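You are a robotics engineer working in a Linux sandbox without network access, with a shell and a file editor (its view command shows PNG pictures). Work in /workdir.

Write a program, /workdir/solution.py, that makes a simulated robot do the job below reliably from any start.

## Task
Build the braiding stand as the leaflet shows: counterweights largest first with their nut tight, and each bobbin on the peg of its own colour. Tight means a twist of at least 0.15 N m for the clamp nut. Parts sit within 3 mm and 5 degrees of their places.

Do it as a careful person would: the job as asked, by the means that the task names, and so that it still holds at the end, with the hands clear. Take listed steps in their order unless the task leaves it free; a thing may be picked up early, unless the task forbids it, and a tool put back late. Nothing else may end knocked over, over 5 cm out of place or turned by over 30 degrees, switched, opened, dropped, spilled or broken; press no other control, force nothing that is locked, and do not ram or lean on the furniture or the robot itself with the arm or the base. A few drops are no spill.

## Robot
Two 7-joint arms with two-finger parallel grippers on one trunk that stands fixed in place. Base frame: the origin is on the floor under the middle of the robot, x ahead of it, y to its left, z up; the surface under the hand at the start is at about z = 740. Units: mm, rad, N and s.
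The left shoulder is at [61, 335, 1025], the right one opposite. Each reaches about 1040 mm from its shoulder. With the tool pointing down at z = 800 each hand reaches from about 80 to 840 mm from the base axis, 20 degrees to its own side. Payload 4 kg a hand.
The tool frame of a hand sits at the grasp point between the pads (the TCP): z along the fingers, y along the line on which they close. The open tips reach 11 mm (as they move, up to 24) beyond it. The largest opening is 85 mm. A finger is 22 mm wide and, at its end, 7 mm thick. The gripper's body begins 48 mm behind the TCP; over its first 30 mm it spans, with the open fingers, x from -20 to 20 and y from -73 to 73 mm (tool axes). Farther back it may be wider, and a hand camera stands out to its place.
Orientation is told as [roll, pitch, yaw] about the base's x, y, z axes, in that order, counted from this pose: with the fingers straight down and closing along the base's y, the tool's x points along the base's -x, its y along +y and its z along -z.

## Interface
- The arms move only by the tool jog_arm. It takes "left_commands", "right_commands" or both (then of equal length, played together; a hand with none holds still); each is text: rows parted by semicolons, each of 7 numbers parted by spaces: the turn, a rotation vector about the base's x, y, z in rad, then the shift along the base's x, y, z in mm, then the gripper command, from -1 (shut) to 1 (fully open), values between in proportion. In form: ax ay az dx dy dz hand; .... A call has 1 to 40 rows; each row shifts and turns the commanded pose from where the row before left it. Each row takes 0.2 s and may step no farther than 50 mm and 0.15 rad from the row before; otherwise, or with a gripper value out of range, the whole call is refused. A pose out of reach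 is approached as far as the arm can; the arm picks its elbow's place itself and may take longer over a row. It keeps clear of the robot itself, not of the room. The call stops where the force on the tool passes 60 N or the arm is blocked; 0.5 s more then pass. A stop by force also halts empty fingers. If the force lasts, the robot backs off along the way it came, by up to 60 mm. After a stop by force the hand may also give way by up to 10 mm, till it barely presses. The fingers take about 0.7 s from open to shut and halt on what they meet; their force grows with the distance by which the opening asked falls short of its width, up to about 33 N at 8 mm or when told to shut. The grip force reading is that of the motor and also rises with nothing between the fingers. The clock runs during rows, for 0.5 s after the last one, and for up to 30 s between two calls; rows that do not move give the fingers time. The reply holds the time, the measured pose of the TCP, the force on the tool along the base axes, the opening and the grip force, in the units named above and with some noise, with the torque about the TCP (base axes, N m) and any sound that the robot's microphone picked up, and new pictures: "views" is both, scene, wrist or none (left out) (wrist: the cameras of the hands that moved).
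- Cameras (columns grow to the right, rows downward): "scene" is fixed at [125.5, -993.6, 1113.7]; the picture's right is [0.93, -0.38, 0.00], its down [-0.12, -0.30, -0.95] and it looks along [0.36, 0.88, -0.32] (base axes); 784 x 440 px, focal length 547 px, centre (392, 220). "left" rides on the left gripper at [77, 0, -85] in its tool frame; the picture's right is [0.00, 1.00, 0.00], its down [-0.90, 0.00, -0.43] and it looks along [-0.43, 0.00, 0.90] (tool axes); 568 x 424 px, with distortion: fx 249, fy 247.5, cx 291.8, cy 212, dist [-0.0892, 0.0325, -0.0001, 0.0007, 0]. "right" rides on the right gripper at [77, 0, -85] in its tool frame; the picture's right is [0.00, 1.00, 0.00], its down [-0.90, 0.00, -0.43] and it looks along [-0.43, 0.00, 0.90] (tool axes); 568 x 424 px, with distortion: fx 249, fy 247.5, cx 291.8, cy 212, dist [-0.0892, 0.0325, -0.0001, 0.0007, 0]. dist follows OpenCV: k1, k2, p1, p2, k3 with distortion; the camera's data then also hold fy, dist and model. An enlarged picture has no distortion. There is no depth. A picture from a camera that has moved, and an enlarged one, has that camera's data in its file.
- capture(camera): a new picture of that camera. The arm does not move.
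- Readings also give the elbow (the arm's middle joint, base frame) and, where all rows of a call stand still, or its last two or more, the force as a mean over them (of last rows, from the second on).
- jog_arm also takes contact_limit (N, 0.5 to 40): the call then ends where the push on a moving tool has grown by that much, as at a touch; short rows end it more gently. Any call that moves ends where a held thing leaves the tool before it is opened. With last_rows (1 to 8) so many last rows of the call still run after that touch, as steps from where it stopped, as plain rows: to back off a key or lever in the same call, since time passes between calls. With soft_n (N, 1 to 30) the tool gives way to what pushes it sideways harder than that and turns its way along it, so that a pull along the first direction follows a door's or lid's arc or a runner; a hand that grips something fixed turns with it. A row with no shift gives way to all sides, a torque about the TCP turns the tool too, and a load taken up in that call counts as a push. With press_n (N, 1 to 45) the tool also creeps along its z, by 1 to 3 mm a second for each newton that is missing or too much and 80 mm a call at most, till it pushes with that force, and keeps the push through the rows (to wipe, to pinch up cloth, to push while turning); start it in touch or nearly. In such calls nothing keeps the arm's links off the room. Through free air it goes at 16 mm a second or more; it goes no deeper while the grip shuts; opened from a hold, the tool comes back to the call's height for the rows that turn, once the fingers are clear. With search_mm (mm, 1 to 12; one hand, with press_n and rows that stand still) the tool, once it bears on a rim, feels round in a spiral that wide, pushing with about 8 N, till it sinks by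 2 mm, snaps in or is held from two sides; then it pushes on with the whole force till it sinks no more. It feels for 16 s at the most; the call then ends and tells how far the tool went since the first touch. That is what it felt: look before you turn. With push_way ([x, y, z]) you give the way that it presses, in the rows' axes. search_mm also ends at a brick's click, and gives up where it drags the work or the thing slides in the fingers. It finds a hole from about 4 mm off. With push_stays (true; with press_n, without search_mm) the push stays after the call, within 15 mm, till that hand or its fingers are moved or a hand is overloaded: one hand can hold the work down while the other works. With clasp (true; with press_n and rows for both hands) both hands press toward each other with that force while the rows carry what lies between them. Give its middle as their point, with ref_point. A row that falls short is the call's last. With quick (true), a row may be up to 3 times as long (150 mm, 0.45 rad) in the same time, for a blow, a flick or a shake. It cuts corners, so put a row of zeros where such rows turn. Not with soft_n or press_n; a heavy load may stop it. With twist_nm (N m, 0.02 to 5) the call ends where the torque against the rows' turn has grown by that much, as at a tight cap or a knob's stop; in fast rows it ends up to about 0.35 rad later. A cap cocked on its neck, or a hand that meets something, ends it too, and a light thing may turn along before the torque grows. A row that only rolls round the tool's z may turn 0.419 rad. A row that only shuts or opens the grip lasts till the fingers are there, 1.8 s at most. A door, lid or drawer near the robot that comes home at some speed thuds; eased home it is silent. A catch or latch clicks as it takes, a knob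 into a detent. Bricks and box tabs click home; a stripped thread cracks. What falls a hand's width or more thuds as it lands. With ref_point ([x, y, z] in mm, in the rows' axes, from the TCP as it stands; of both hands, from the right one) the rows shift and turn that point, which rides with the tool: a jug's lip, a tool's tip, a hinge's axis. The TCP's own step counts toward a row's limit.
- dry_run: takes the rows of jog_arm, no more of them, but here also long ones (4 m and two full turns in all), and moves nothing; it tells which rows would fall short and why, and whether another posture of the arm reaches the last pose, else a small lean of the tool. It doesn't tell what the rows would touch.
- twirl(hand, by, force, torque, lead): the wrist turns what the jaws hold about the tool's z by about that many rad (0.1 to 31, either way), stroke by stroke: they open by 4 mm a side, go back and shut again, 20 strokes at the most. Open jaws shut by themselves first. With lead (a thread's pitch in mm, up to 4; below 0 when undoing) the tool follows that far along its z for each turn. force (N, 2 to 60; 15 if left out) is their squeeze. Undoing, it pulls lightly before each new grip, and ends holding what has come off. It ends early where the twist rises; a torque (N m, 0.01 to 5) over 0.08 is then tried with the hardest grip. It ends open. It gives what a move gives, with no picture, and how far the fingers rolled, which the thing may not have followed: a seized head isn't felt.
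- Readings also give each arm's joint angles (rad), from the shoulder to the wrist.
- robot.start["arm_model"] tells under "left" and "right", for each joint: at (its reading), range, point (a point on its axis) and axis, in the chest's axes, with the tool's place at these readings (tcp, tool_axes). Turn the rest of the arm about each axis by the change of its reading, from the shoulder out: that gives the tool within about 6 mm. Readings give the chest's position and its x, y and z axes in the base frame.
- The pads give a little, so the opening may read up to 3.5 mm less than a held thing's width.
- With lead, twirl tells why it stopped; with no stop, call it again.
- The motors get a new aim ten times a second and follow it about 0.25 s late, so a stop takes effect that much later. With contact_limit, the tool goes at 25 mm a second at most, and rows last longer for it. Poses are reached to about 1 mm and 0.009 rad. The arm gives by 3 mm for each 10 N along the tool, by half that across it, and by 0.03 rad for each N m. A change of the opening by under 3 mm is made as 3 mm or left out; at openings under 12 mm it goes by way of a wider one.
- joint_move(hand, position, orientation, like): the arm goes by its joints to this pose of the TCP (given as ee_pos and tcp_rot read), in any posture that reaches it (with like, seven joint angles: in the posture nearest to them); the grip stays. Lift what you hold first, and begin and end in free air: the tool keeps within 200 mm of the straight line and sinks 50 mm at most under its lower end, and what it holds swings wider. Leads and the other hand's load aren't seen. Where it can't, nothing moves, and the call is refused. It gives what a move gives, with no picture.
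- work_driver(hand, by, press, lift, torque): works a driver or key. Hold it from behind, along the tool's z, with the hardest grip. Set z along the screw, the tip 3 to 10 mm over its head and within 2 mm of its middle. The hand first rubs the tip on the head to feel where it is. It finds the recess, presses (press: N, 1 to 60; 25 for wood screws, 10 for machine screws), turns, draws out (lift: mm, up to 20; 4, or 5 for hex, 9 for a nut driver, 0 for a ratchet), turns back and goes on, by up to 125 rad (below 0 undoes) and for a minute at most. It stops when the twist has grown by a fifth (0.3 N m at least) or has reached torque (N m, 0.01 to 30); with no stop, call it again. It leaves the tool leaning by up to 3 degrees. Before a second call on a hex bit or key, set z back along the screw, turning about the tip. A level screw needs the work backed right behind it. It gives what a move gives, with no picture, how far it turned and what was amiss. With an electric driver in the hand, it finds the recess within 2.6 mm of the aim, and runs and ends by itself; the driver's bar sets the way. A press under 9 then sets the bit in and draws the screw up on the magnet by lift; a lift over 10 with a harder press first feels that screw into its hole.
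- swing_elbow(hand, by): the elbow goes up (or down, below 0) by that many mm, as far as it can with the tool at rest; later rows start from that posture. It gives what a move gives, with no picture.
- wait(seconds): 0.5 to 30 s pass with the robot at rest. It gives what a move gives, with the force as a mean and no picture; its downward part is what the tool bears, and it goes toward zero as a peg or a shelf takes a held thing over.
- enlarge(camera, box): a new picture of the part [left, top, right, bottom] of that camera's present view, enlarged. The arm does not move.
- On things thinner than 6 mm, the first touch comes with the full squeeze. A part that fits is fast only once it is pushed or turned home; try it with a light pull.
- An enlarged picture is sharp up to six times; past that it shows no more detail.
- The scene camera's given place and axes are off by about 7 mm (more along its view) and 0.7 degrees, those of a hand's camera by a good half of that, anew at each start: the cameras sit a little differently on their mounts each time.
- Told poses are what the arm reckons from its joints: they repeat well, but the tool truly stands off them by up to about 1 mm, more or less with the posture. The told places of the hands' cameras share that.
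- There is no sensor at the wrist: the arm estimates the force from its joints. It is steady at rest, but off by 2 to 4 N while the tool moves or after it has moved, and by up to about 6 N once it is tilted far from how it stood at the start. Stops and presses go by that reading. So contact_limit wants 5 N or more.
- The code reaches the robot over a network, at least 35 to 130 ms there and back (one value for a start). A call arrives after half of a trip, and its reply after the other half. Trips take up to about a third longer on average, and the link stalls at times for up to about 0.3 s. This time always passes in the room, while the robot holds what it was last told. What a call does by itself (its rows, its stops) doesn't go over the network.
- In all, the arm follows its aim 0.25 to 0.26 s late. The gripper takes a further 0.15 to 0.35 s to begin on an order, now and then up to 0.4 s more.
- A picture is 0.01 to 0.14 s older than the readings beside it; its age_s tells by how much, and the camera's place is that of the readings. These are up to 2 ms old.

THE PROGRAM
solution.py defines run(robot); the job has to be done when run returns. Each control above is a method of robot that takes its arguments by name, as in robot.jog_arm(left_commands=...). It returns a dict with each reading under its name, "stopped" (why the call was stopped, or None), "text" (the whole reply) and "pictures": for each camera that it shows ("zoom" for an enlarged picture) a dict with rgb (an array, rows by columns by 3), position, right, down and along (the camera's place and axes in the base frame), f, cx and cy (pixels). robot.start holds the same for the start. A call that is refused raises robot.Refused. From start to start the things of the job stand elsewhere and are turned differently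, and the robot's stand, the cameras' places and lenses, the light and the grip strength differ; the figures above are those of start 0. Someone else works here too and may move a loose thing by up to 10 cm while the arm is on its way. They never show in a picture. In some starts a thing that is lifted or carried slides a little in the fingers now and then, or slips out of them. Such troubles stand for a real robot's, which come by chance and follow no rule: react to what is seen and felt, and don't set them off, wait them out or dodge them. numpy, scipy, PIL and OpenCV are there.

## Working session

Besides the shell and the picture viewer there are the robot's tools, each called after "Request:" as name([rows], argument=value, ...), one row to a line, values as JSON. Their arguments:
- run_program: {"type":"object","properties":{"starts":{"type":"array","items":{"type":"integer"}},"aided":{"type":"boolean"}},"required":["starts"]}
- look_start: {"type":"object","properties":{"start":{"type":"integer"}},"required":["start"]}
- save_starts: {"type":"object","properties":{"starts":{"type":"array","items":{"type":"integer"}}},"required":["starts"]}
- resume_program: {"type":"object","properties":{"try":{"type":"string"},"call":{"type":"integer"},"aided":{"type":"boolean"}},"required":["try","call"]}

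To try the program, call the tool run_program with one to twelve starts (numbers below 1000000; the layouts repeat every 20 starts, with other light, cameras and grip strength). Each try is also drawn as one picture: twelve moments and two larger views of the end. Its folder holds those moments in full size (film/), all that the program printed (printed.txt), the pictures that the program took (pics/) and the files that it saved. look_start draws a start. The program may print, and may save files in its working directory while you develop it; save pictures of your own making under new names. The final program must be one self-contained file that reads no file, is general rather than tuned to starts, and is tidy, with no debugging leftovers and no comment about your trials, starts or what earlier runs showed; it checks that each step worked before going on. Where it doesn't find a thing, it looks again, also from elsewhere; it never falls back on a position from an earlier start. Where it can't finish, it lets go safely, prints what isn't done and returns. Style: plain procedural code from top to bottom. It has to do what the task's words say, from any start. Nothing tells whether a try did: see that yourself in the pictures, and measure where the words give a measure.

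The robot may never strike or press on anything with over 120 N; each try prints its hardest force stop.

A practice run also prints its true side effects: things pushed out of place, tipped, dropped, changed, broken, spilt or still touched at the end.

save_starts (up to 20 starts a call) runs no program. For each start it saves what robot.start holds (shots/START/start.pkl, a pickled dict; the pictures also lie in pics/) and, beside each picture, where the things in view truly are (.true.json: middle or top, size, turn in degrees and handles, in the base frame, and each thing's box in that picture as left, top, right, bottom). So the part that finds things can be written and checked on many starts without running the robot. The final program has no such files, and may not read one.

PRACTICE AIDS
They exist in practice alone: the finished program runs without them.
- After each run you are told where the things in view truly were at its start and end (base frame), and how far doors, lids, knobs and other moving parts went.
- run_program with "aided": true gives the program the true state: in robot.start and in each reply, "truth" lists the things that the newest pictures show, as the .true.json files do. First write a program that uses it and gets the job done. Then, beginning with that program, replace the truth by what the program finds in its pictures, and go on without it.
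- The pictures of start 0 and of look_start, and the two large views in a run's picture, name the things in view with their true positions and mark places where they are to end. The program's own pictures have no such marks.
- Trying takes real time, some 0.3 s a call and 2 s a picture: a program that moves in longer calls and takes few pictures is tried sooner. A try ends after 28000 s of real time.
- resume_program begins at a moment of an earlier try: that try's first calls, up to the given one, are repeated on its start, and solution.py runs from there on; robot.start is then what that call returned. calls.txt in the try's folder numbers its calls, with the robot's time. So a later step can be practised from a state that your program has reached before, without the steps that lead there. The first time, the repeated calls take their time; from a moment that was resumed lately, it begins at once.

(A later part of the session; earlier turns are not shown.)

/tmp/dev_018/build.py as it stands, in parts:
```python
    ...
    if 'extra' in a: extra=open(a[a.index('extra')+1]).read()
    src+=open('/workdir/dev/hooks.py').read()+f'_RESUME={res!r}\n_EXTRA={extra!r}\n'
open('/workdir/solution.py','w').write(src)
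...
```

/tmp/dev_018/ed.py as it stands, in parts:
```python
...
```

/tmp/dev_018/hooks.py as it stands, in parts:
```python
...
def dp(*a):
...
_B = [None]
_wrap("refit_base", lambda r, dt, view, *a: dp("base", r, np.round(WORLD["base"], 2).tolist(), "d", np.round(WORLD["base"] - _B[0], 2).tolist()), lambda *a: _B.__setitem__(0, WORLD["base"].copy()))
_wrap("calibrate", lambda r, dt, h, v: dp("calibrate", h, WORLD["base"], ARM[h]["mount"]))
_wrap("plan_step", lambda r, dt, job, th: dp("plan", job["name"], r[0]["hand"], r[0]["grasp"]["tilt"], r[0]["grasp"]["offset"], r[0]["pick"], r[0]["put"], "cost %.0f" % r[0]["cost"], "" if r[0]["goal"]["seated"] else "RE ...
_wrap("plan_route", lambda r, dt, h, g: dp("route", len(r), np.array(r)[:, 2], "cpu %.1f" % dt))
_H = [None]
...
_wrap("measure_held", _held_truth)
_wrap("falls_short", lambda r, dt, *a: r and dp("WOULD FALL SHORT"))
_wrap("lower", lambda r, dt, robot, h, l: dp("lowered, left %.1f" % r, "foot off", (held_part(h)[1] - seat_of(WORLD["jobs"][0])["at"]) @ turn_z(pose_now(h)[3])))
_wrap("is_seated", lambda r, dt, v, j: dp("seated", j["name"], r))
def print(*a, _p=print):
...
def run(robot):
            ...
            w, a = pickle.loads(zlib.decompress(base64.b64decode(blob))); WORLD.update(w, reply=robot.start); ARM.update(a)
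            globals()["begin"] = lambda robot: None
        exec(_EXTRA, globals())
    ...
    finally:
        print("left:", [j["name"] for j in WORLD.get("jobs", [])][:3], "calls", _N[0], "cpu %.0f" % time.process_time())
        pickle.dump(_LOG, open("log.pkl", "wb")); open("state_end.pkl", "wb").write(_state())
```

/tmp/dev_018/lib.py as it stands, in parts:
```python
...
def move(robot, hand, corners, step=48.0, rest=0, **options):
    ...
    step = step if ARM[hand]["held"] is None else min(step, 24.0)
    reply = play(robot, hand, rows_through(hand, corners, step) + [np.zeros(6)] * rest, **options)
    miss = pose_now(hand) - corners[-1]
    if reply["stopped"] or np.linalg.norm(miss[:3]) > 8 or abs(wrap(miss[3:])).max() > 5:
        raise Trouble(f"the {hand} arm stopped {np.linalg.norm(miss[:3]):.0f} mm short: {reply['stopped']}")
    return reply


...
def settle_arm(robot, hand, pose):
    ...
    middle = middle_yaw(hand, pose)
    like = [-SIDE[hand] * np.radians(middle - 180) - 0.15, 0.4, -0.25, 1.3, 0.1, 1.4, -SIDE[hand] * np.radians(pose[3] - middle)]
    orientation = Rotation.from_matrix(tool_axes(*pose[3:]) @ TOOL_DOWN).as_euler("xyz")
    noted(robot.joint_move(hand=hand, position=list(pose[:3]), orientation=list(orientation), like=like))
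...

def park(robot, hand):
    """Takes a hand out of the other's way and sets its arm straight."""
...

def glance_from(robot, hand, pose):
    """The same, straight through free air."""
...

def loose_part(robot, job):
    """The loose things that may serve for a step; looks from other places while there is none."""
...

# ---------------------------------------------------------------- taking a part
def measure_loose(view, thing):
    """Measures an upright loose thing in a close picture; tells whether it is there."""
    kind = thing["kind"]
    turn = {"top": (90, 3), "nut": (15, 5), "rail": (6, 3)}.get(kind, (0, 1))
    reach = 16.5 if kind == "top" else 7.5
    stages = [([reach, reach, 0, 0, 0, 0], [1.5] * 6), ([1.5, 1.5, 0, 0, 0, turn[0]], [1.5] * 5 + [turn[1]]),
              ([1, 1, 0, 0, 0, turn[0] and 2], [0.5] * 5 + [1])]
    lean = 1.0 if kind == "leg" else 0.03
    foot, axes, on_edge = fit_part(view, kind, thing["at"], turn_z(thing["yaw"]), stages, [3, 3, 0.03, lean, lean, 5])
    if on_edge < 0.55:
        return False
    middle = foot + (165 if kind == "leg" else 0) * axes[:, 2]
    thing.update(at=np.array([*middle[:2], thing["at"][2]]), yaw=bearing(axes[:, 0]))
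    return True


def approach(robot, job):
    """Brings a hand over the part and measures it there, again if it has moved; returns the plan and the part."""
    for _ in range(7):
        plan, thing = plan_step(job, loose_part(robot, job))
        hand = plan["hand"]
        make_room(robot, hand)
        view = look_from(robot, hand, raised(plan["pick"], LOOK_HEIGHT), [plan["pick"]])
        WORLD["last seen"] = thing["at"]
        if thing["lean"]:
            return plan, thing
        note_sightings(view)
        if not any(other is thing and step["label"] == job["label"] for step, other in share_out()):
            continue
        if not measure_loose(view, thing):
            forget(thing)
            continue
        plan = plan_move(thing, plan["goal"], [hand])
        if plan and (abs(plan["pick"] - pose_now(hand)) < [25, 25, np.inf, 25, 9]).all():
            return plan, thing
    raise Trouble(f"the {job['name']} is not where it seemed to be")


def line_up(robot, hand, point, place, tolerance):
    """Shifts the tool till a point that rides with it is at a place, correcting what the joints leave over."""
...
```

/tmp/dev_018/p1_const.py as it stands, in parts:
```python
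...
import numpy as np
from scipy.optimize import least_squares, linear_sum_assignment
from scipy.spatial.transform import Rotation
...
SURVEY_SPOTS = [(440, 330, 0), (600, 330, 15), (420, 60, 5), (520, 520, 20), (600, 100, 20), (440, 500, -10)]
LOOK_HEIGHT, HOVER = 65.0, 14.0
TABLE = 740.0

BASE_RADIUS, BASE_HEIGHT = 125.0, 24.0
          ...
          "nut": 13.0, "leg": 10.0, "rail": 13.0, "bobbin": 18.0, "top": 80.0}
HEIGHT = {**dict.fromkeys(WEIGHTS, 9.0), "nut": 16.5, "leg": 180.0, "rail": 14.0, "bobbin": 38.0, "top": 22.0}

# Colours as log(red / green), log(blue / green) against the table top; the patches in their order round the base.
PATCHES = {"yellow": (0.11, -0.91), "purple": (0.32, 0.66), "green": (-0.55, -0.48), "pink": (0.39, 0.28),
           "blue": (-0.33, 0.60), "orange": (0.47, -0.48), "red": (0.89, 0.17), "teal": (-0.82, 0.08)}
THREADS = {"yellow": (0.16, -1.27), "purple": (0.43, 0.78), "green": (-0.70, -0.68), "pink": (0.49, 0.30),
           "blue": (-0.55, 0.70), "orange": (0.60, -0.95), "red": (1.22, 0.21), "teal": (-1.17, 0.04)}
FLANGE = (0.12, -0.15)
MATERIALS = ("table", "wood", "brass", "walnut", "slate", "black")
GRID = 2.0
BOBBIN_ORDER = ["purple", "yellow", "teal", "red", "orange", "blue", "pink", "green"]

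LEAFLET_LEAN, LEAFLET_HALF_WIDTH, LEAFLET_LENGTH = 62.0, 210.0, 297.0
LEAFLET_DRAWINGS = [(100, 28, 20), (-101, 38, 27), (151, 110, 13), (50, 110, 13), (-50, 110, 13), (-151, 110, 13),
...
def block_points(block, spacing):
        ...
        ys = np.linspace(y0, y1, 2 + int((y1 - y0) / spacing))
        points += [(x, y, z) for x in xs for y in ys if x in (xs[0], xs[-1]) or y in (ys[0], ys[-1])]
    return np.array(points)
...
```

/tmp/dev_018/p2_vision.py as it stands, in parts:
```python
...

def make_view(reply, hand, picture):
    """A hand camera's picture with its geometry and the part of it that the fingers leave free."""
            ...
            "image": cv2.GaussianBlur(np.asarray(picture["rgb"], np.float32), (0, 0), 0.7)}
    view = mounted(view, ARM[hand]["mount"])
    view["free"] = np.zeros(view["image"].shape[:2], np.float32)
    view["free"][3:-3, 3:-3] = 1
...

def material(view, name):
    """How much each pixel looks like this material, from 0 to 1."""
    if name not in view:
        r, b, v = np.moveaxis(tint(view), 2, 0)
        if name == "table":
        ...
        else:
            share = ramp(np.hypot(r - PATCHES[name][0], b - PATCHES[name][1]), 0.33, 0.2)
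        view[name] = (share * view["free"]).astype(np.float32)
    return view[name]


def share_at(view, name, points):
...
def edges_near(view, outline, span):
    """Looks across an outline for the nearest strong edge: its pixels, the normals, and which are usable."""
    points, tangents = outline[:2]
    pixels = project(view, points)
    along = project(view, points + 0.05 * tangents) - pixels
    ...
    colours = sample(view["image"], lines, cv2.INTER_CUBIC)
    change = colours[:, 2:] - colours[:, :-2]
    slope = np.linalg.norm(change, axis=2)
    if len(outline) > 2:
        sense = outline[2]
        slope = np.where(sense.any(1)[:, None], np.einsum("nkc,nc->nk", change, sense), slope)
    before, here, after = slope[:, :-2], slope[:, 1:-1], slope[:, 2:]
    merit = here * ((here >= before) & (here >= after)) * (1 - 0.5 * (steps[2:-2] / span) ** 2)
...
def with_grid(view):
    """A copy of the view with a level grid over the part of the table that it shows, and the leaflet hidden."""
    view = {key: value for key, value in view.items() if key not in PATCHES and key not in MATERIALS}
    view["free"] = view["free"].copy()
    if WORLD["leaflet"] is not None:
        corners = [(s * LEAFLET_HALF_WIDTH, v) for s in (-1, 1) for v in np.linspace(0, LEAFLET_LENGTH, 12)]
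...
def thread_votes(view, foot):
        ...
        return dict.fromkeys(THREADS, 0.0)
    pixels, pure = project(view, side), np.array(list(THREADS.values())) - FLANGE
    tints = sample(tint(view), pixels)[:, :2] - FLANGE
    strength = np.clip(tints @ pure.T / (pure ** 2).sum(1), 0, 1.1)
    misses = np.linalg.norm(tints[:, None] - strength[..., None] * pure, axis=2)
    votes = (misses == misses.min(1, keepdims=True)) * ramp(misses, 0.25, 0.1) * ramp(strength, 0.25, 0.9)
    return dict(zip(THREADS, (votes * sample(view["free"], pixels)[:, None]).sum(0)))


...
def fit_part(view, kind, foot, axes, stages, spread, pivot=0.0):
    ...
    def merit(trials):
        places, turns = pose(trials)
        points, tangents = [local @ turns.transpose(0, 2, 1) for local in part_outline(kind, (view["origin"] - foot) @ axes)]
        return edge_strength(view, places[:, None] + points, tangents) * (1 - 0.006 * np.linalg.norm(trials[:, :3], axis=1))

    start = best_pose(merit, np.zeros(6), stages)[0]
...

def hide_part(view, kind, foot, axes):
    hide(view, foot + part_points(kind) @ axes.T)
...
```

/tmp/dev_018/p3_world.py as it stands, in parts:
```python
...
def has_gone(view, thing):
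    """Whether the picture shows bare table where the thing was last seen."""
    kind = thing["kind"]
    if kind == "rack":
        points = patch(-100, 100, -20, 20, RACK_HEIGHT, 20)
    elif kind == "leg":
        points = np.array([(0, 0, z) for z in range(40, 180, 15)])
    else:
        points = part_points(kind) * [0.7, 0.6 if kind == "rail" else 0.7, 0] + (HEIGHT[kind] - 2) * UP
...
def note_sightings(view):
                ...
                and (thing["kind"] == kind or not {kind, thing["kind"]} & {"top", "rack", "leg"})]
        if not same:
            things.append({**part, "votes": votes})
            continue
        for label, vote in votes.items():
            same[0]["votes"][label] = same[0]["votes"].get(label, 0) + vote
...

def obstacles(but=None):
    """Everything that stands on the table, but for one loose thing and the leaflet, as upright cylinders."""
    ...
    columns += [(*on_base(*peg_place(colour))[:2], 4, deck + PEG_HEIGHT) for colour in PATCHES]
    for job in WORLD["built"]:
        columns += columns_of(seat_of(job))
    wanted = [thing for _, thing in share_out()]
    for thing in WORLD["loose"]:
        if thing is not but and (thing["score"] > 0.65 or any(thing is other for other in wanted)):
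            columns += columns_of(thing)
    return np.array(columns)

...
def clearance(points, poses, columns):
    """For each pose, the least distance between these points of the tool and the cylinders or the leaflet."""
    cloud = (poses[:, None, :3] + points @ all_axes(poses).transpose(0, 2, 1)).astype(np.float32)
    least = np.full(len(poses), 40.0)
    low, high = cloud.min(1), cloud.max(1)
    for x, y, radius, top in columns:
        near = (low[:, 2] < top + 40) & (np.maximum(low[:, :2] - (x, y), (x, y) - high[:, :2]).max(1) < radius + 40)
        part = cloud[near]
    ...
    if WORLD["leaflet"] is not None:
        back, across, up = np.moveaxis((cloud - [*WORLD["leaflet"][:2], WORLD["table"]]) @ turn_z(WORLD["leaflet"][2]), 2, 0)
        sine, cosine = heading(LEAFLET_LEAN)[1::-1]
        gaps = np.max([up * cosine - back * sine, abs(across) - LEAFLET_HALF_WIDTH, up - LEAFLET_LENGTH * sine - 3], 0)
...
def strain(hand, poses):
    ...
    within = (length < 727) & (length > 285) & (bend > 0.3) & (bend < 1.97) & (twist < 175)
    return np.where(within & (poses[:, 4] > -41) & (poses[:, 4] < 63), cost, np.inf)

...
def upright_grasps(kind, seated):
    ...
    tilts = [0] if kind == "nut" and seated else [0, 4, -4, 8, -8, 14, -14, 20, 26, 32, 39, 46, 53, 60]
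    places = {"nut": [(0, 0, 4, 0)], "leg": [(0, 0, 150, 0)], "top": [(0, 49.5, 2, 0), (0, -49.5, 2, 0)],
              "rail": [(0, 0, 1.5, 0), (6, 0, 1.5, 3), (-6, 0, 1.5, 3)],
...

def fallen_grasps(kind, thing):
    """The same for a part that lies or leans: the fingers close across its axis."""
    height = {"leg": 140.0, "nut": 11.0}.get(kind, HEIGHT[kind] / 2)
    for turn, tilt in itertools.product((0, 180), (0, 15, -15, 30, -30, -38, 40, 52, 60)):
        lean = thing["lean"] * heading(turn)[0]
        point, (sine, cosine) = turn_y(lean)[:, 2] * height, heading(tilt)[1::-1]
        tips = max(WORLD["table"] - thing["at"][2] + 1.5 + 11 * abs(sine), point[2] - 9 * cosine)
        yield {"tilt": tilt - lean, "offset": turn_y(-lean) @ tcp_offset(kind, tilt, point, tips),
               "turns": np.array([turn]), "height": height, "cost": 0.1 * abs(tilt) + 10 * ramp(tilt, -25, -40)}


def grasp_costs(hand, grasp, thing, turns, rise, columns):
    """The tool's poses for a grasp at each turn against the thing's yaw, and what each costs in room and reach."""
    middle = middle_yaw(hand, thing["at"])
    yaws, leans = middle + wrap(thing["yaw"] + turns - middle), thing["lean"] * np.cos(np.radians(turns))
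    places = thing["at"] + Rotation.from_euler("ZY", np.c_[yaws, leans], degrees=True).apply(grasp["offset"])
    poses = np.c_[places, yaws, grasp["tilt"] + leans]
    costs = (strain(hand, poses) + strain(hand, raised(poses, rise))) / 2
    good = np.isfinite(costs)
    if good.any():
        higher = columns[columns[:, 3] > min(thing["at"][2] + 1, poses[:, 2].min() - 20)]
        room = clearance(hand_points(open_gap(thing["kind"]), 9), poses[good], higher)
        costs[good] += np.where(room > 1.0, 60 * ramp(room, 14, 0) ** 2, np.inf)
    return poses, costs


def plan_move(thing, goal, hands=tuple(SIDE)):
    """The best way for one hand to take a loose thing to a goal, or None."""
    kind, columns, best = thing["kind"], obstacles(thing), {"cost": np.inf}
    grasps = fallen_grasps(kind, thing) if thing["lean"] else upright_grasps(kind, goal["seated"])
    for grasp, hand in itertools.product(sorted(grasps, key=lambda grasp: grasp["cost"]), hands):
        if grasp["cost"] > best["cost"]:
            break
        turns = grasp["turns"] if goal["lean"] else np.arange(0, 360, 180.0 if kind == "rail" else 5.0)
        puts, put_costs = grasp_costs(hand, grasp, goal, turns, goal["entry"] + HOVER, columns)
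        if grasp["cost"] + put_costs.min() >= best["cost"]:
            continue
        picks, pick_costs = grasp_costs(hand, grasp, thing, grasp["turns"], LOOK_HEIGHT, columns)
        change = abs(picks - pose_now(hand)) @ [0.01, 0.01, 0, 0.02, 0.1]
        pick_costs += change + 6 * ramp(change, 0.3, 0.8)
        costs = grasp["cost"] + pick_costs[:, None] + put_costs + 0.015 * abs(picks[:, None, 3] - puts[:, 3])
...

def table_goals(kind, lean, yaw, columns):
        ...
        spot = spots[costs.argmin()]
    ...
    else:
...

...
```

```bash
cd /workdir; python3 - <<'E'
exec(open('dev/ed.py').read())
rep('p1_const.py',
("from scipy.optimize import least_squares, linear_sum_assignment","from scipy.optimize import differential_evolution, least_squares, linear_sum_assignment"),
("LOOK_HEIGHT, HOVER = 65.0, 14.0\n","LOOK_HEIGHT, HOVER = 65.0, 14.0\nLEAST_TILT, MOST_TILT = -40.0, 62.0\n"),
('''"bobbin": 38.0, "top": 22.0}
''','''"bobbin": 38.0, "top": 22.0}
FLANGE_HEIGHT = 6.5
# Each part's shape as (radius, height), from its foot round to its top; the rail's is drawn out into a bar.
PROFILE = {**{kind: [(3.3, 0), (RADIUS[kind], 0), (RADIUS[kind], 9), (3.3, 9)] for kind in WEIGHTS},
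           "nut": [(3, 0), (7, 0), (7, 6), (12.4, 6), (12.4, 16.5), (3, 16.5)],
           "leg": [(0, 0), (6, 0), (6, 14), (10, 14), (10, 100), (7, 100), (7, 180), (0, 180)],
           "rail": [(0, 0), (13, 0), (13, 14), (0, 14)], "top": [(22, 0), (80, 0), (80, 22), (22, 22)],
           "bobbin": [(4.4, 0), (18, 0), (18, 6.5), (17.3, 6.5), (17.3, 31.5), (18, 31.5), (18, 38), (4.4, 38)]}
MADE_OF = {**dict.fromkeys(WEIGHTS, "brass"), "nut": "black", "rail": "walnut",
           **dict.fromkeys(("leg", "bobbin", "top"), "wood")}
# How far a part can slide down in the fingers and still be held.
SLACK = {**dict.fromkeys(WEIGHTS, 6.0), "nut": 8.0, "leg": 26.0, "rail": 8.0, "bobbin": 22.0, "top": 12.0}
'''),
('''MATERIALS = ("table", "wood", "brass", "walnut", "slate", "black")
''',''),
('''        points += [(x, y, z) for x in xs for y in ys if x in (xs[0], xs[-1]) or y in (ys[0], ys[-1])]''',
 '''        points += [(x, y, z) for x in xs for y in ys if share == 0 or x in (x0, x1) or y in (y0, y1)]'''),
)
open('dev/p1_const.py','a').write('''

def facets(kind):
    """Small facets that cover a part: their places, from the part's middle, and their outward normals times area."""
    unit = circle(0 * UP, 1.01, 16, -11.25, 348.75)[0]
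    if kind == "rail":
        unit = unit / abs(unit).max(1, keepdims=True) * [47 / 13, 1, 0]
    corners = np.array(PROFILE[kind], float) - [0, HEIGHT[kind] / 2]
    spacing = max(RADIUS[kind], HEIGHT[kind]) / 30 + 2
    profile = np.vstack([np.linspace(a, b, 2 + int(np.linalg.norm(b - a) / spacing))[:-1]
                         for a, b in zip(corners, corners[1:])] + [corners[-1]])
    mesh = profile[:, :1, None] * unit + profile[:, 1:, None] * UP
    beside = np.roll(mesh, -1, 1)
    places = (mesh[1:] + mesh[:-1] + beside[1:] + beside[:-1]) / 4
    return places.reshape(-1, 3), np.cross(beside[1:] - mesh[:-1], mesh[1:] - beside[:-1]).reshape(-1, 3) / 2


def depth_below(kind, leans):
    """How far the lowest point of a leaning part lies below its middle."""
    radii, heights = (np.array(PROFILE[kind], float) * [47 / 13 if kind == "rail" else 1, 1]).T
    leans = np.radians(leans)[..., None]
    return (radii * abs(np.sin(leans)) - (heights - HEIGHT[kind] / 2) * np.cos(leans)).max(-1)
''')
rep('p2_vision.py',
('''    view = mounted(view, ARM[hand]["mount"])
''','''    view = {**mounted(view, ARM[hand]["mount"]), "shares": {}}
'''),
('''def material(view, name):
    """How much each pixel looks like this material, from 0 to 1."""
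    if name not in view:
''','''def thread_shares(tints):
    """How much each of these tints looks like each of the threads."""
    tints, pure = tints[..., :2] - np.float32(FLANGE), np.float32(list(THREADS.values())) - np.float32(FLANGE)
    strength = np.clip(tints @ pure.T / (pure ** 2).sum(1), 0, 1.1)
    misses = np.linalg.norm(tints[..., None, :] - strength[..., None] * pure, axis=-1)
    return (misses == misses.min(-1, keepdims=True)) * ramp(misses, 0.25, 0.1) * ramp(strength, 0.25, 0.75)


def material(view, name):
    """How much each pixel looks like this material, from 0 to 1."""
    if name not in view["shares"]:
'''),
('''        else:
            share = ramp(np.hypot(r - PATCHES[name][0], b - PATCHES[name][1]), 0.33, 0.2)
        view[name] = (share * view["free"]).astype(np.float32)
    return view[name]
''','''        elif name in PATCHES:
            share = ramp(np.hypot(r - PATCHES[name][0], b - PATCHES[name][1]), 0.33, 0.2)
        else:
            share = thread_shares(tint(view))[..., list(THREADS).index(name.removesuffix(" thread"))]
        view["shares"][name] = (share * view["free"]).astype(np.float32)
    return view["shares"][name]
'''),
('''    points, tangents = outline[:2]
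''','''    points, tangents = outline
'''),
('''    change = colours[:, 2:] - colours[:, :-2]
    slope = np.linalg.norm(change, axis=2)
    if len(outline) > 2:
        sense = outline[2]
        slope = np.where(sense.any(1)[:, None], np.einsum("nkc,nc->nk", change, sense), slope)
''','''    slope = np.linalg.norm(colours[:, 2:] - colours[:, :-2], axis=2)
'''),
('''def make_view(reply''','''def copy_of(view):
    """A copy of a view in which more may be hidden."""
    return {**view, "free": view["free"].copy(), "shares": {}}


def make_view(reply'''),
('''    view = {key: value for key, value in view.items() if key not in PATCHES and key not in MATERIALS}
    view["free"] = view["free"].copy()
''','''    view = copy_of(view)
'''),
('''    pixels, pure = project(view, side), np.array(list(THREADS.values())) - FLANGE
    tints = sample(tint(view), pixels)[:, :2] - FLANGE
    strength = np.clip(tints @ pure.T / (pure ** 2).sum(1), 0, 1.1)
    misses = np.linalg.norm(tints[:, None] - strength[..., None] * pure, axis=2)
    votes = (misses == misses.min(1, keepdims=True)) * ramp(misses, 0.25, 0.1) * ramp(strength, 0.25, 0.9)
    return dict(zip(THREADS, (votes * sample(view["free"], pixels)[:, None]).sum(0)))
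''','''    pixels = project(view, side)
    votes = thread_shares(sample(tint(view), pixels)) * sample(view["free"], pixels)[:, None]
    return dict(zip(THREADS, votes.sum(0)))
'''),
('''        points, tangents = [local @ turns.transpose(0, 2, 1) for local in part_outline(kind, (view["origin"] - foot) @ axes)]
        return edge_strength(view, places[:, None] + points, tangents) * (1 - 0.006 * np.linalg.norm(trials[:, :3], axis=1))
''','''        eye = (view["origin"] - foot) @ axes
        points, tangents = [local @ turns.transpose(0, 2, 1) for local in part_outline(kind, eye)]
        nearness = 1 - 0.006 * np.linalg.norm(trials[:, :3], axis=1)
        return edge_strength(view, places[:, None] + points, tangents) * nearness
'''),
)
between('p2_vision.py','def hide_part(',None,'''def hide_part(view, kind, foot, axes, margin=2):
    hide(view, foot + part_points(kind) @ axes.T, margin)


def refit_base(view, held=None, spans=(6, 4, 2.5)):
    """Takes the base's pose anew from a picture; tells whether its patches and holes are near where they were."""
    view = copy_of(view)
    for part in WORLD["built"]:
        hide_part(view, part["kind"], on_base(*part["seat"]), turn_z(WORLD["base"][3]))
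    if held is not None:
        hide_part(view, *held)
    pose, on_edge, in_sight = fit_outline([view], lambda pose, _: base_outline(pose), WORLD["base"], [4, 4, 0.3, 2],
                                          spans)
    if on_edge > 0.6 and in_sight > 0.08:
        WORLD["base"] = pose
    return on_edge > 0.6 or in_sight <= 0.08


# ---------------------------------------------------------------- parts that have slid or fallen
def telling_material(job):
    return job["label"] + " thread" if job["kind"] == "bobbin" else MADE_OF[job["kind"]]


def unexplained(view, job, things):
    """A copy of the view without what could be taken for the job's part: these things, and some of the base."""
    view, name = with_grid(view), telling_material(job)
    for thing in things:
        if thing["kind"] != "rack":
            hide_part(view, thing["kind"], thing["at"], axes_of(thing))
    for colour in PATCHES:
        foot = on_base(*peg_place(colour))
        hide(view, np.vstack([circle(foot + z * UP, 4, 8)[0] for z in (0, PEG_HEIGHT)]))
    alike = copy_of(view)
    if name == "walnut":
        hide(alike, np.vstack([circle(on_base(0, 0, z), BASE_RADIUS, 40)[0] for z in (0, -BASE_HEIGHT)]))
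    elif name == "black":
        for place in LEG_PLACES:
            hide(alike, circle(on_base(*place), 7, 12)[0])
    elif job["kind"] == "bobbin":
        hide(alike, circle(on_base(*peg_place(job["label"])), PATCH_RADIUS, 24)[0])
    body, telling = material(view, MADE_OF[job["kind"]]), material(alike, name)
    doubt = material(view, name) - telling
    view["shares"][name] = telling
    view["evidence"] = np.dstack([2 * body - view["free"], 2 * telling + doubt - view["free"], view["free"] - doubt])
    return view


def stray_places(view, job):
    """Where an unexplained view shows patches of the part's material on the table or the base, the largest first."""
    radius = min(RADIUS[job["kind"]], HEIGHT[job["kind"]], 14)
    score = plan_share(view, telling_material(job), 15, ring(0, 0.55 * radius))
    reach = RADIUS[job["kind"]] + 12
    grounded = plan_share(view, "table", 15, ring(reach, reach + 30), 0.3) > 0.3
    grounded |= np.linalg.norm(view["grid"] - WORLD["base"][:2], axis=2) < BASE_RADIUS + 20
    solid = cv2.dilate(np.uint8((score > 0.6) & grounded), np.ones((5, 5), np.uint8))
    count, blobs = cv2.connectedComponents(solid)
    cells = sorted((view["grid"][blobs == k] for k in range(1, count)), key=len, reverse=True)
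    least = {"leg": 150, "top": 500}.get(job["kind"], 45)
    return [np.array([*blob.mean(0), WORLD["table"] + 15]) for blob in cells[:3] if len(blob) > least]


def overlap(views, kind, middles, axes):
    """For each pose of a part: how much of the unexplained views speaks for it, less what speaks against it, and how
    much of them it covers."""
    points, areas = facets(kind)
    channel = (abs(points[:, 2]) < HEIGHT[kind] / 2 - FLANGE_HEIGHT) | (kind != "bobbin")
    places, normals = middles[:, None] + points @ axes.transpose(0, 2, 1), areas @ axes.transpose(0, 2, 1)
    merit, covered = 0.0, 0.0
    for view in views:
        rays = view["origin"] - places
        sizes = np.maximum((normals * rays).sum(-1), 0) / np.linalg.norm(rays, axis=-1) ** 3
        evidence = sample(view["evidence"], project(view, places))
        merit = merit + (sizes * np.where(channel, evidence[..., 1], evidence[..., 0])).sum(1)
        covered = covered + (sizes * evidence[..., 2]).sum(1)
    return merit, covered


def match_shape(views, kind, poses_of, low, high):
    """The numbers within these bounds whose pose covers the part best in the views, and how well (up to 1)."""
    trials = np.random.default_rng(0).uniform(low, high, (8, 500, len(low)))
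    merits, covered = np.hstack([overlap(views, kind, *poses_of(batch)) for batch in trials])
    likely = trials.reshape(-1, len(low))[np.argsort(-merits - 0.7 * covered)[:70]]
    best = differential_evolution(lambda numbers: -overlap(views, kind, *poses_of(numbers.T))[0], list(zip(low, high)),
                                  init=likely, maxiter=70, tol=0, polish=False, seed=0, vectorized=True,
                                  updating="deferred").x
    merit, covered = overlap(views, kind, *poses_of(best[None]))
    return best, merit[0] / (covered[0] + 0.001)


def fit_fallen(views, kind, near):
    """The part as a loose thing, from unexplained views of a place near which it lies or leans."""
    def poses_of(numbers):
        heights = WORLD["table"] + 70 * numbers[:, 2] ** 2 + depth_below(kind, numbers[:, 4])
        return np.c_[numbers[:, :2], heights], Rotation.from_euler("ZY", numbers[:, 3:], degrees=True).as_matrix()

    reach, most_lean = {"leg": (70, 140), "nut": (25, 180), "bobbin": (30, 100)}.get(kind, (40, 55))
    numbers, score = match_shape(views, kind, poses_of, [*(near[:2] - reach), 0, -200, 0],
                                 [*(near[:2] + reach), 1, 200, most_lean])
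    (middle,), _ = poses_of(numbers[None])
    yaw, lean = numbers[3], numbers[4] * (numbers[4] > 7)
    if kind == "bobbin" and lean > 80 and heading(yaw) @ middle > 0:
        yaw, lean = yaw + 180, 180 - lean
    foot = middle - HEIGHT[kind] / 2 * turn_z(yaw) @ turn_y(lean)[:, 2]
    for level in (WORLD["table"], WORLD["base"][2]):
        foot[2] = level if not lean and abs(foot[2] - level) < 4 else foot[2]
    return {"kind": kind, "at": foot, "yaw": yaw, "lean": lean, "score": score}
''')
E
python3 dev/build.py
```

```text
built 1669 lines
```

```bash
cd /workdir; python3 - <<'E'
exec(open('dev/ed.py').read())
rep('p3_world.py',
('''    kind = thing["kind"]
    if kind == "rack":
        points = patch(-100, 100, -20, 20, RACK_HEIGHT, 20)
''','''    kind = thing["kind"]
    if thing.get("fallen"):
        return False
    if kind == "rack":
        points = patch(-100, 100, -20, 20, RACK_HEIGHT, 20)
'''),
('''        if not same:
            things.append({**part, "votes": votes})
            continue
''','''        if any(thing.get("fallen") and covers(thing, part["at"]) for thing in things):
            continue
        if not same:
            things.append({**part, "votes": votes})
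            continue
'''),
('''def obstacles(but=None):''','''def covers(thing, place):
    return any(apart(column, place) < column[2] + 8 for column in columns_of(thing))


def sure_things():
    """The loose things that are surely there."""
    wanted = [thing for _, thing in share_out()]
    return [thing for thing in WORLD["loose"] if thing["score"] > 0.65 or any(thing is other for other in wanted)]


def obstacles(but=None):'''),
('''    for job in WORLD["built"]:
        columns += columns_of(seat_of(job))
    wanted = [thing for _, thing in share_out()]
    for thing in WORLD["loose"]:
        if thing is not but and (thing["score"] > 0.65 or any(thing is other for other in wanted)):
            columns += columns_of(thing)
''','''    for thing in [seat_of(job) for job in WORLD["built"]] + sure_things():
        columns += columns_of(thing) if thing is not but else []
'''),
('''    """For each pose, the least distance between these points of the tool and the cylinders or the leaflet."""''',
 '''    """For each pose, the least distance between these points of the tool and the cylinders or the leaflet; it is
    below zero, too, where they would dip into the table."""'''),
('''    least = np.full(len(poses), 40.0)
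    low, high = cloud.min(1), cloud.max(1)
''','''    low, high = cloud.min(1), cloud.max(1)
    least = np.where(low[:, 2] > WORLD["table"] - 4, 40.0, -5.0)
'''),
('''        back, across, up = np.moveaxis((cloud - [*WORLD["leaflet"][:2], WORLD["table"]]) @ turn_z(WORLD["leaflet"][2]), 2, 0)
''','''        x, y, yaw = WORLD["leaflet"]
        back, across, up = np.moveaxis((cloud - [x, y, WORLD["table"]]) @ turn_z(yaw), 2, 0)
'''),
('''(poses[:, 4] > -41) & (poses[:, 4] < 63)''','''(poses[:, 4] > LEAST_TILT - 2) & (poses[:, 4] < MOST_TILT + 2)'''),
('''"leg": [(0, 0, 150, 0)], "top"''','''"leg": [(0, 0, 138, 0), (0, 0, 150, 6)],
              "top"'''),
)
between('p3_world.py','def fallen_grasps(','def table_goals(','''def fallen_grasps(kind, thing):
    """The same for a part that lies or leans: the fingers close across its axis."""
    heights = {"leg": (135.0, 120.0, 155.0), "nut": (11.0,)}.get(kind, (HEIGHT[kind] / 2,))
    floor = HEIGHT[kind] / 2 * heading(thing["lean"])[0] - depth_below(kind, thing["lean"])
    tilts = (0, 15, -15, 30, -30, -38, 40, 52, 60)
    for turn, tilt, height, depth in itertools.product((0, 180), tilts, heights, (12, 5)):
        lean = thing["lean"] * heading(turn)[0]
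        point, (sine, cosine) = turn_y(lean)[:, 2] * height, heading(tilt)[1::-1]
        tips = max(floor + 1.5 + 11 * abs(sine), point[2] - depth * cosine)
        yield {"tilt": tilt - lean, "offset": turn_y(-lean) @ tcp_offset(kind, tilt, point, tips),
               "turns": np.array([turn]), "height": height,
               "cost": 0.1 * abs(tilt) + 5 * ramp(tilt, -30, -40) + 12 - depth + 0.2 * abs(height - heights[0])}


def pose_costs(hand, kind, poses, level, rise, columns):
    """What each pose costs in room and reach, with the fingers open round a part that stands at this level."""
    costs = (strain(hand, poses) + strain(hand, raised(poses, rise))) / 2
    good = np.isfinite(costs)
    if good.any():
        higher = columns[columns[:, 3] > min(level + 1, poses[:, 2].min() - 20)]
        room = clearance(hand_points(open_gap(kind), 9), poses[good], higher)
        costs[good] += np.where(room > 1.0, 60 * ramp(room, 14, 0) ** 2, np.inf)
    return costs


def grasp_costs(hand, grasp, thing, turns, rise, columns):
    """The tool's poses for a grasp at each turn against the thing's yaw, and what each costs."""
    middle = middle_yaw(hand, thing["at"])
    yaws, leans = middle + wrap(thing["yaw"] + turns - middle), thing["lean"] * np.cos(np.radians(turns))
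    places = thing["at"] + Rotation.from_euler("ZY", np.c_[yaws, leans], degrees=True).apply(grasp["offset"])
    poses = np.c_[places, yaws, grasp["tilt"] + leans]
    return poses, pose_costs(hand, thing["kind"], poses, thing["at"][2], rise, columns)


def lift_height(kind):
    return 24 + SLACK[kind]


def hover_height(goal):
    """How far above its goal a part is brought, and looked at, before it is lowered."""
    return goal["entry"] + HOVER + SLACK[goal["kind"]]


def grip_on(thing, position, axes):
    """A thing's place in the frame of a tool that grips it; the pads square it to themselves."""
    part = axes.T @ axes_of(thing)
    square = Rotation.align_vectors([part[:, 2] * [1, 0, 1]], [part[:, 2]])[0].as_matrix()
    return {"kind": thing["kind"], "foot": (thing["at"] - position) @ axes, "axes": square @ part, "looks": None}


def best_grasp(thing, goal, hands, columns):
    """The cheapest grasp, with the poses in which it picks the thing up and puts it at the goal, or None."""
    kind, best = thing["kind"], {"cost": np.inf}
    grasps = fallen_grasps(kind, thing) if thing["lean"] else upright_grasps(kind, goal["seated"])
    turns = np.arange(0, 360, 180.0 if kind == "rail" or goal["lean"] else 5.0)
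    for grasp, hand in itertools.product(sorted(grasps, key=lambda grasp: grasp["cost"]), hands):
        if grasp["cost"] > best["cost"]:
            break
        puts, put_costs = grasp_costs(hand, grasp, goal, turns, hover_height(goal), columns)
        if grasp["cost"] + put_costs.min() >= best["cost"]:
            continue
        picks, pick_costs = grasp_costs(hand, grasp, thing, grasp["turns"], LOOK_HEIGHT, columns)
        change = abs(picks - pose_now(hand)) @ [0.01, 0.01, 0, 0.02, 0.1]
        pick_costs += change + 6 * ramp(change, 0.3, 0.8)
        costs = grasp["cost"] + pick_costs[:, None] + put_costs + 0.015 * abs(picks[:, None, 3] - puts[:, 3])
        if kind == "top" and goal["seated"]:
            costs[wrap(grasp["turns"][:, None] - turns, 180) != 0] = np.inf
        i, k = np.unravel_index(costs.argmin(), costs.shape)
        if costs[i, k] < best["cost"]:
            best = {"hand": hand, "grasp": grasp, "pick": picks[i], "put": puts[k], "cost": costs[i, k], "goal": goal}
    return best if "hand" in best else None


def plan_move(thing, goal, hands=tuple(SIDE)):
    """The best way for one hand to take a loose thing to a goal, or None."""
    columns = obstacles(thing)
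    while plan := best_grasp(thing, goal, hands, columns):
        held = grip_on(thing, plan["pick"][:3], tool_axes(*plan["pick"][3:]))
        start, end = raised(plan["pick"], lift_height(held["kind"])), raised(plan["put"], hover_height(goal))
        if plan_route(plan["hand"], start, end, grip_width(held["kind"]), held, columns):
            return plan
        hands = [hand for hand in hands if hand != plan["hand"]]
    return None


''')
rep('p3_world.py',
('''"entry": 30.0, "seated": False''','''"entry": 12.0, "seated": False'''),
('''    thing = max(things, key=lambda thing: thing["lean"])
    if not thing["lean"] or kind == "leg":
        plans = [(plan_move(other, seat), other) for other in ([thing] if thing["lean"] else things)]
''','''    things = [thing for thing in things if thing.get("fallen")][:1] or things
    plan, thing = None, things[0]
    if not thing["lean"] or kind == "leg":
        plans = [(plan_move(other, seat), other) for other in things]
'''),
('''            return plan, thing
    else:
        plan = None
''','''            return plan, thing
'''),
)
between('p3_world.py','def carried_points(',None,'''def carried_points(gap, held):
    """Points on a hand and on what it holds, be that in its place or slid down."""
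    if held is None:
        return hand_points(gap, 12)
    part = part_points(held["kind"])
    slid = part[part[:, 2] == 0] - SLACK[held["kind"]] * UP
    return np.vstack([hand_points(gap, 12), held["foot"] + np.vstack([part, slid]) @ held["axes"].T])


def way_size(change):
    """How far apart two poses are, a degree counting for 1.6 mm."""
    return np.hypot(np.linalg.norm(change[..., :3], axis=-1), 1.6 * np.linalg.norm(change[..., 3:], axis=-1))


def possible_ways(hand, start, goal):
    """Ways between two poses: straight, over the things at several levels, drawn in, and round the base."""
    def at(place, level, share):
        return np.array([*place[:2], level, *(start + share * (goal - start))[3:]])

    def drawn_in(pose, pull):
        inward = np.array([440, SIDE[hand] * 150]) - pose[:2]
        return pose[:2] + inward * min(1, pull / (np.linalg.norm(inward) + 1e-6))

    def from_base(radius, angle):
        return WORLD["base"][:2] + radius * heading(angle)[:2]

    ways = [[start, goal]]
    for rise in (0, 25, 50, 90, 140, 200, 270):
        level = max(start[2], goal[2]) + rise
        up, over = at(start, level, 0), at(goal, level, 1)
        for first, last in itertools.product((0, 70, 160, 280), repeat=2):
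            middle = [at(drawn_in(start, first), level, 0), at(drawn_in(goal, last), level, 1)]
            ways.append([start, *middle, goal])
            if first or last:
                ways += [[start, up, *middle, over, goal], [start, raised(start, 25), *middle, raised(goal, 25), goal]]
        outside = [from_base(max(185, apart(end, WORLD["base"])), bearing(end[:2] - WORLD["base"][:2]))
                   for end in (start, goal)]
        detours = [[at(from_base(radius, angle), level, 0.5)] for radius in (190, 260) for angle in range(60, 301, 30)]
        for vias in [[]] + detours if rise < 100 else []:
            ways.append([start, up, at(outside[0], level, 0), *vias, at(outside[1], level, 1), over, goal])
    return [np.array(way) for way in ways]


def plan_route(hand, start, goal, gap, held, columns):
    """The corners of a short way that keeps clear of the things, within reach, and low with a load; or None."""
    def effort(way):
        heights = np.maximum((way[1:, 2] + way[:-1, 2]) / 2 - max(start[2], goal[2]), 0)
        return (way_size(np.diff(way, axis=0)) * (1 + (held is not None) * heights / 100)).sum()

    points, ends = carried_points(gap, held), np.array([start, goal])
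    end_room, best, best_cost = clearance(points, ends, columns), None, np.inf
    for way in sorted(possible_ways(hand, start, goal), key=effort):
        if effort(way) > best_cost:
            break
        poses = np.vstack([np.linspace(a, b, 2 + int(way_size(b - a) / 14))[1:] for a, b in zip(way, way[1:])])
        needed = np.minimum((end_room - 3 + 0.1 * way_size(poses[:, None] - ends)).min(1), 3)
        cost = effort(way) + strain(hand, poses[min(2, len(poses) - 1):]).mean() * 5
        for share in range(min(3, len(poses))):
            if cost < best_cost:
                room = clearance(points, poses[share::3], columns)
                cost += 100 * (ramp(room, 24, 0) ** 2).sum() if (room > needed[share::3]).all() else np.inf
        if cost < best_cost:
            best, best_cost = way, cost
    return None if best is None else [b for a, b in zip(best, best[1:]) if way_size(b - a) > 0.01] or [goal]


def best_look(place, distance, earlier=()):
    """A hand and a pose in which its camera has a place in clear sight, from another side than in earlier views."""
    columns, sight, options = obstacles(), turn_y(-14)[:, 2], []
    for hand, length in itertools.product(SIDE, (distance, distance + 60, distance + 140)):
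        poses = np.array([(0, 0, 0, middle_yaw(hand, place) + twist, tilt)
                          for twist in range(-150, 151, 30) for tilt in (-15, 0, 15, 30, 45)], float)
        poses[:, :3] = place - all_axes(poses) @ (CAMERA_AT + length * sight)
        line = CAMERA_AT + np.linspace(0, length - 40, 25)[:, None] * sight
        costs = strain(hand, poses) + 0.2 * length + 0.01 * way_size(poses - pose_now(hand)) + 0.1 * abs(poses[:, 4])
        costs += 40 * ramp(clearance(line, poses, columns[columns[:, 3] > place[2] + 10]), 20, 0)
        costs[clearance(hand_points(85, 12), poses, columns) < 15] = np.inf
        for view in earlier:
            before = (place - view["origin"]) / np.linalg.norm(place - view["origin"])
            costs += 70 * ramp(all_axes(poses) @ sight @ before, 0.7, 1.0) + 10 * (hand != view["hand"])
        options.append((costs.min(), hand, poses[costs.argmin()]))
    cost, hand, pose = min(options, key=lambda option: option[0])
    if not np.isfinite(cost):
        raise Trouble(f"no hand can look at {np.round(place)}")
    return hand, pose
''')
rep('p4_motion.py',
('''    reply = play(robot, hand, rows_through(hand, corners, step) + [np.zeros(6)] * rest, **options)
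    miss = pose_now(hand) - corners[-1]
    if reply["stopped"] or np.linalg.norm(miss[:3]) > 8 or abs(wrap(miss[3:])).max() > 5:
        raise Trouble(f"the {hand} arm stopped {np.linalg.norm(miss[:3]):.0f} mm short: {reply['stopped']}")
    return reply
''','''    for way in (corners, corners[-1:]):
        reply = play(robot, hand, rows_through(hand, way, step) + [np.zeros(6)] * rest, **options)
        miss = pose_now(hand) - corners[-1]
        distance = np.linalg.norm(miss[:3])
        if not reply["stopped"] and distance < 6 and abs(wrap(miss[3:])).max() < 5:
            return reply
        if reply["stopped"] or distance > 30:
            break
    raise Trouble(f"the {hand} arm stopped {distance:.0f} mm short: {reply['stopped']}")
'''),
('''    like = [-SIDE[hand] * np.radians(middle - 180) - 0.15, 0.4, -0.25, 1.3, 0.1, 1.4, -SIDE[hand] * np.radians(pose[3] - middle)]
''','''    first, last = -SIDE[hand] * np.radians([middle - 180, pose[3] - middle])
    like = [first - 0.15, 0.4, -0.25, 1.3, 0.1, 1.4, last]
'''),
)
between('p4_motion.py','def park(','def glance_from(','''def route_to(hand, goal):
    way = plan_route(hand, pose_now(hand), goal, WORLD["reply"][hand + "_finger_gap"], ARM[hand]["held"], obstacles())
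    if way is None:
        raise Trouble(f"the {hand} arm has no free way to {np.round(goal[:3])}")
    return way


def park(robot, hand):
    """Takes a hand out of the other's way and sets its arm straight."""
    if np.linalg.norm(pose_now(hand) - HOME[hand]) > 30:
        way = route_to(hand, HOME[hand])
        if falls_short(robot, hand, way):
            noted(robot.swing_elbow(hand=hand, by=150))
        move(robot, hand, way)
    if is_twisted(hand):
        settle_arm(robot, hand, HOME[hand])


def make_room(robot, hand):
    """Gets a hand ready for work: the other one aside and its own arm straight."""
    park(robot, OTHER[hand])
    if is_twisted(hand):
        park(robot, hand)


def travel(robot, hand, pose, onward=()):
    """Goes to a pose round the things in the way, in a posture that reaches the onward poses too."""
    way = route_to(hand, pose)
    if falls_short(robot, hand, [*way, *onward]):
        noted(robot.swing_elbow(hand=hand, by=150))
        if falls_short(robot, hand, [*way, *onward]):
            park(robot, hand)
            settle_arm(robot, hand, HOME[hand])
            way = route_to(hand, pose)
    move(robot, hand, way)


def picture_of(reply, hand):
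    return make_view(reply, hand, reply["pictures"][hand])


def look_from(robot, hand, pose, onward=()):
    """Goes to a pose and takes a picture there with the hand's camera; empty fingers open out of its sight."""
    if ARM[hand]["held"] is None:
        make_room(robot, hand)
    travel(robot, hand, pose, onward)
    set_gap(robot, hand, 85.0 if ARM[hand]["held"] is None else 0.0, "wrist")
    return picture_of(WORLD["reply"], hand)


''')
between('p4_motion.py','def loose_part(',None,'''def known_things():
    return [seat_of(job) for job in WORLD["built"]] + sure_things()


def seek_fallen(robot, job, view):
    """Looks closely, from two sides, at what a wide view shows of a part that may have fallen; notes it if it is."""
    for place in stray_places(unexplained(view, job, known_things()), job):
        views = []
        for _ in range(3):
            views.append(unexplained(look_from(robot, *best_look(place, 215, views)), job, known_things()))
            if len(views) == 1:
                place = min(stray_places(views[0], job) or [place], key=lambda other: apart(other, place))
                continue
            thing = fit_fallen(views, job["kind"], place)
            if thing["score"] > 0.6:
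                break
        if thing["score"] > 0.45:
            WORLD["loose"] = [other for other in WORLD["loose"] if other["score"] > 0.65 or not covers(thing, other["at"])]
            WORLD["loose"].append({**thing, "sharpness": np.inf, "votes": {job["label"]: 2.0}, "fallen": True})
            return


def loose_parts(robot, job):
    """The loose things that may serve for a step. While one is missing, it is sought where it was last seen, and then
    all over the table."""
    def found():
        return [thing for other, thing in share_out() if other["label"] == job["label"]]

    needed, views = sum(other["label"] == job["label"] for other in WORLD["jobs"]), []
    spots = [(hand, survey_pose(hand, *spot)) for spot in SURVEY_SPOTS for hand in SIDE]
    for spot in [None, None] * (WORLD["last seen"] is not None) + spots:
        if len(found()) >= needed:
            break
        spot = spot or best_look(np.array([*WORLD["last seen"][:2], WORLD["table"] + 20]), 300, views)
        views.append(look_from(robot, *spot))
        note_sightings(views[-1])
        if len(found()) < needed:
            seek_fallen(robot, job, views[-1])
    if not found():
        raise Trouble(f"the {job['name']} is not in sight")
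    return found()
''')
open('dev/p5_skills.py','w').write('''# ---------------------------------------------------------------- taking a part
def measure_loose(view, thing):
    """Measures an upright loose thing in a close picture; tells whether it is there."""
    kind = thing["kind"]
    turn = {"top": (90, 3), "nut": (15, 5), "rail": (6, 3)}.get(kind, (0, 1))
    reach = 16.5 if kind == "top" else 7.5
    stages = [([reach, reach, 0, 0, 0, 0], [1.5] * 6), ([1.5, 1.5, 0, 0, 0, turn[0]], [1.5] * 5 + [turn[1]]),
              ([1, 1, 0, 0, 0, turn[0] and 2], [0.5] * 5 + [1])]
    lean = 1.0 if kind == "leg" else 0.03
    foot, axes, on_edge = fit_part(view, kind, thing["at"], turn_z(thing["yaw"]), stages, [3, 3, 0.03, lean, lean, 5])
    if on_edge < 0.55:
        return False
    middle = foot + (165 if kind == "leg" else 0) * axes[:, 2]
    thing.update(at=np.array([*middle[:2], thing["at"][2]]), yaw=bearing(axes[:, 0]))
    return True


def approach(robot, job):
    """Brings a hand over the part and measures it there, again if it has moved; returns the plan and the part."""
    for _ in range(6):
        plan, thing = plan_step(job, loose_parts(robot, job))
        hand = plan["hand"]
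        view = look_from(robot, hand, raised(plan["pick"], LOOK_HEIGHT), [plan["pick"]])
        WORLD["last seen"] = thing["at"]
        note_sightings(view)
        if not any(other is thing and step["label"] == job["label"] for step, other in share_out()):
            continue
        if thing["lean"]:
            return plan, thing
        if not measure_loose(view, thing) and not thing.get("fallen"):
            forget(thing)
            seek_fallen(robot, job, view)
            continue
        plan = plan_move(thing, plan["goal"], [hand])
        if plan and (abs(plan["pick"] - pose_now(hand)) < [25, 25, np.inf, 25, 9]).all():
            return plan, thing
    raise Trouble(f"the {job['name']} is not where it seemed to be")


def line_up(robot, hand, point, place, tolerance):
    """Shifts the tool till a point that rides with it is at a place, correcting what the joints leave over."""
    for gain in (1, 0.8, 0.6, 0.6, 0.5):
        position, axes = tool_now(hand)
        miss = place - position - axes @ point
        if np.hypot(*miss[:2]) < tolerance and abs(miss[2]) < 1.2:
            return
        if shift(robot, hand, gain * miss)["stopped"]:
            raise Trouble(f"the {hand} hand is blocked")


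def check_colour(view, job, thing):
    """Makes sure, from close by, that the bobbin between the fingers has the colour that the step asks for."""
    votes = thread_votes(view, thing["at"])
    colour = max(votes, key=votes.get)
    if votes[colour] > 2 * votes[job["label"]] + 10:
        WORLD["loose"].append({**thing, "votes": {colour: 5.0}})
        raise Trouble(f"the bobbin that looked {job['label']} is {colour}")


def grip(robot, job, plan, thing):
    """Brings the open fingers down round the part and shuts them on it."""
    hand, kind, pose, grasp = plan["hand"], job["kind"], plan["pick"], plan["grasp"]
    ARM[hand]["gap"] = open_gap(kind)
    over = 2 * RADIUS[kind] + 8 if thing["lean"] else HEIGHT[kind] - grasp["height"] + 28
    above = raised(pose, min(LOOK_HEIGHT, over))
    move(robot, hand, [above], step=25.0)
    line_up(robot, hand, np.zeros(3), above[:3], 0.8)
    forget(thing)
    move(robot, hand, [pose], step=5.0, contact_limit=10)
    gap = set_gap(robot, hand, 0.0, "wrist")
    if not -4.5 < gap - grip_width(kind) < 3:
        raise Trouble(f"the fingers shut to {gap:.1f} mm on the {job['name']}")
    view = picture_of(WORLD["reply"], hand)
    if kind == "bobbin" and not thing["lean"]:
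        check_colour(view, job, thing)
    ARM[hand]["held"] = {**grip_on(thing, *tool_now(hand)), "height": grasp["height"]}
    ARM[hand]["held"]["foot"][1] = -grasp["offset"][1]
    if not thing["lean"]:
        learn_grip(view)


def pick_up(robot, job):
    """Grips the part for a step and lifts it; returns the plan for it."""
    plan, thing = approach(robot, job)
    grip(robot, job, plan, thing)
    move(robot, plan["hand"], [raised(plan["pick"], lift_height(job["kind"]))], step=8.0)
    return plan


# ---------------------------------------------------------------- the part in the fingers
def held_part(hand):
    position, axes = tool_now(hand)
    held = ARM[hand]["held"]
    return held["kind"], position + axes @ held["foot"], axes @ held["axes"]


def fit_held(view, foot, axes, stages=(([0] * 6, [1] * 6),), free=True):
    """Fits the held part's outline in a picture; the guess and the result are in the tool's frame."""
    held, (position, tool) = ARM[view["hand"]]["held"], view["tool"]
    kind, give = held["kind"], 5 if free else 0.03
    spread = [5, 2, give, give, give, 3] if kind == "top" else [5, 1, give, 0.1, give, 1 if kind == "rail" else 10]
    foot, axes, on_edge = fit_part(view, kind, position + tool @ foot, tool @ axes, stages, spread, held["height"])
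    return (foot - position) @ tool, tool.T @ axes, on_edge


def learn_grip(view):
    """Notes where the part sits in the fingers, and how it looks there, while it still stands where it stood."""
    held = ARM[view["hand"]]["held"]
    turn = {"nut": 15, "top": 4.5, "rail": 3}.get(held["kind"], 0)
    stages = [([3, 0, 0, 0, 0, turn], [0.5] * 5 + [1.5])]
    foot, axes, on_edge = fit_held(view, held["foot"], held["axes"], stages, False)
    if on_edge > 0.45:
        held.update(foot=foot, axes=axes)
    held["looks"] = fit_held(view, held["foot"], held["axes"])


def looks_the_same(view):
    """Whether the held part shows in a picture as it did before."""
    held = ARM[view["hand"]]["held"]
    if held["looks"] is None:
        return False
    before, now = held["looks"], fit_held(view, *held["looks"][:2])
    turn = np.degrees(Rotation.from_matrix(now[1] @ before[1].T).as_rotvec())
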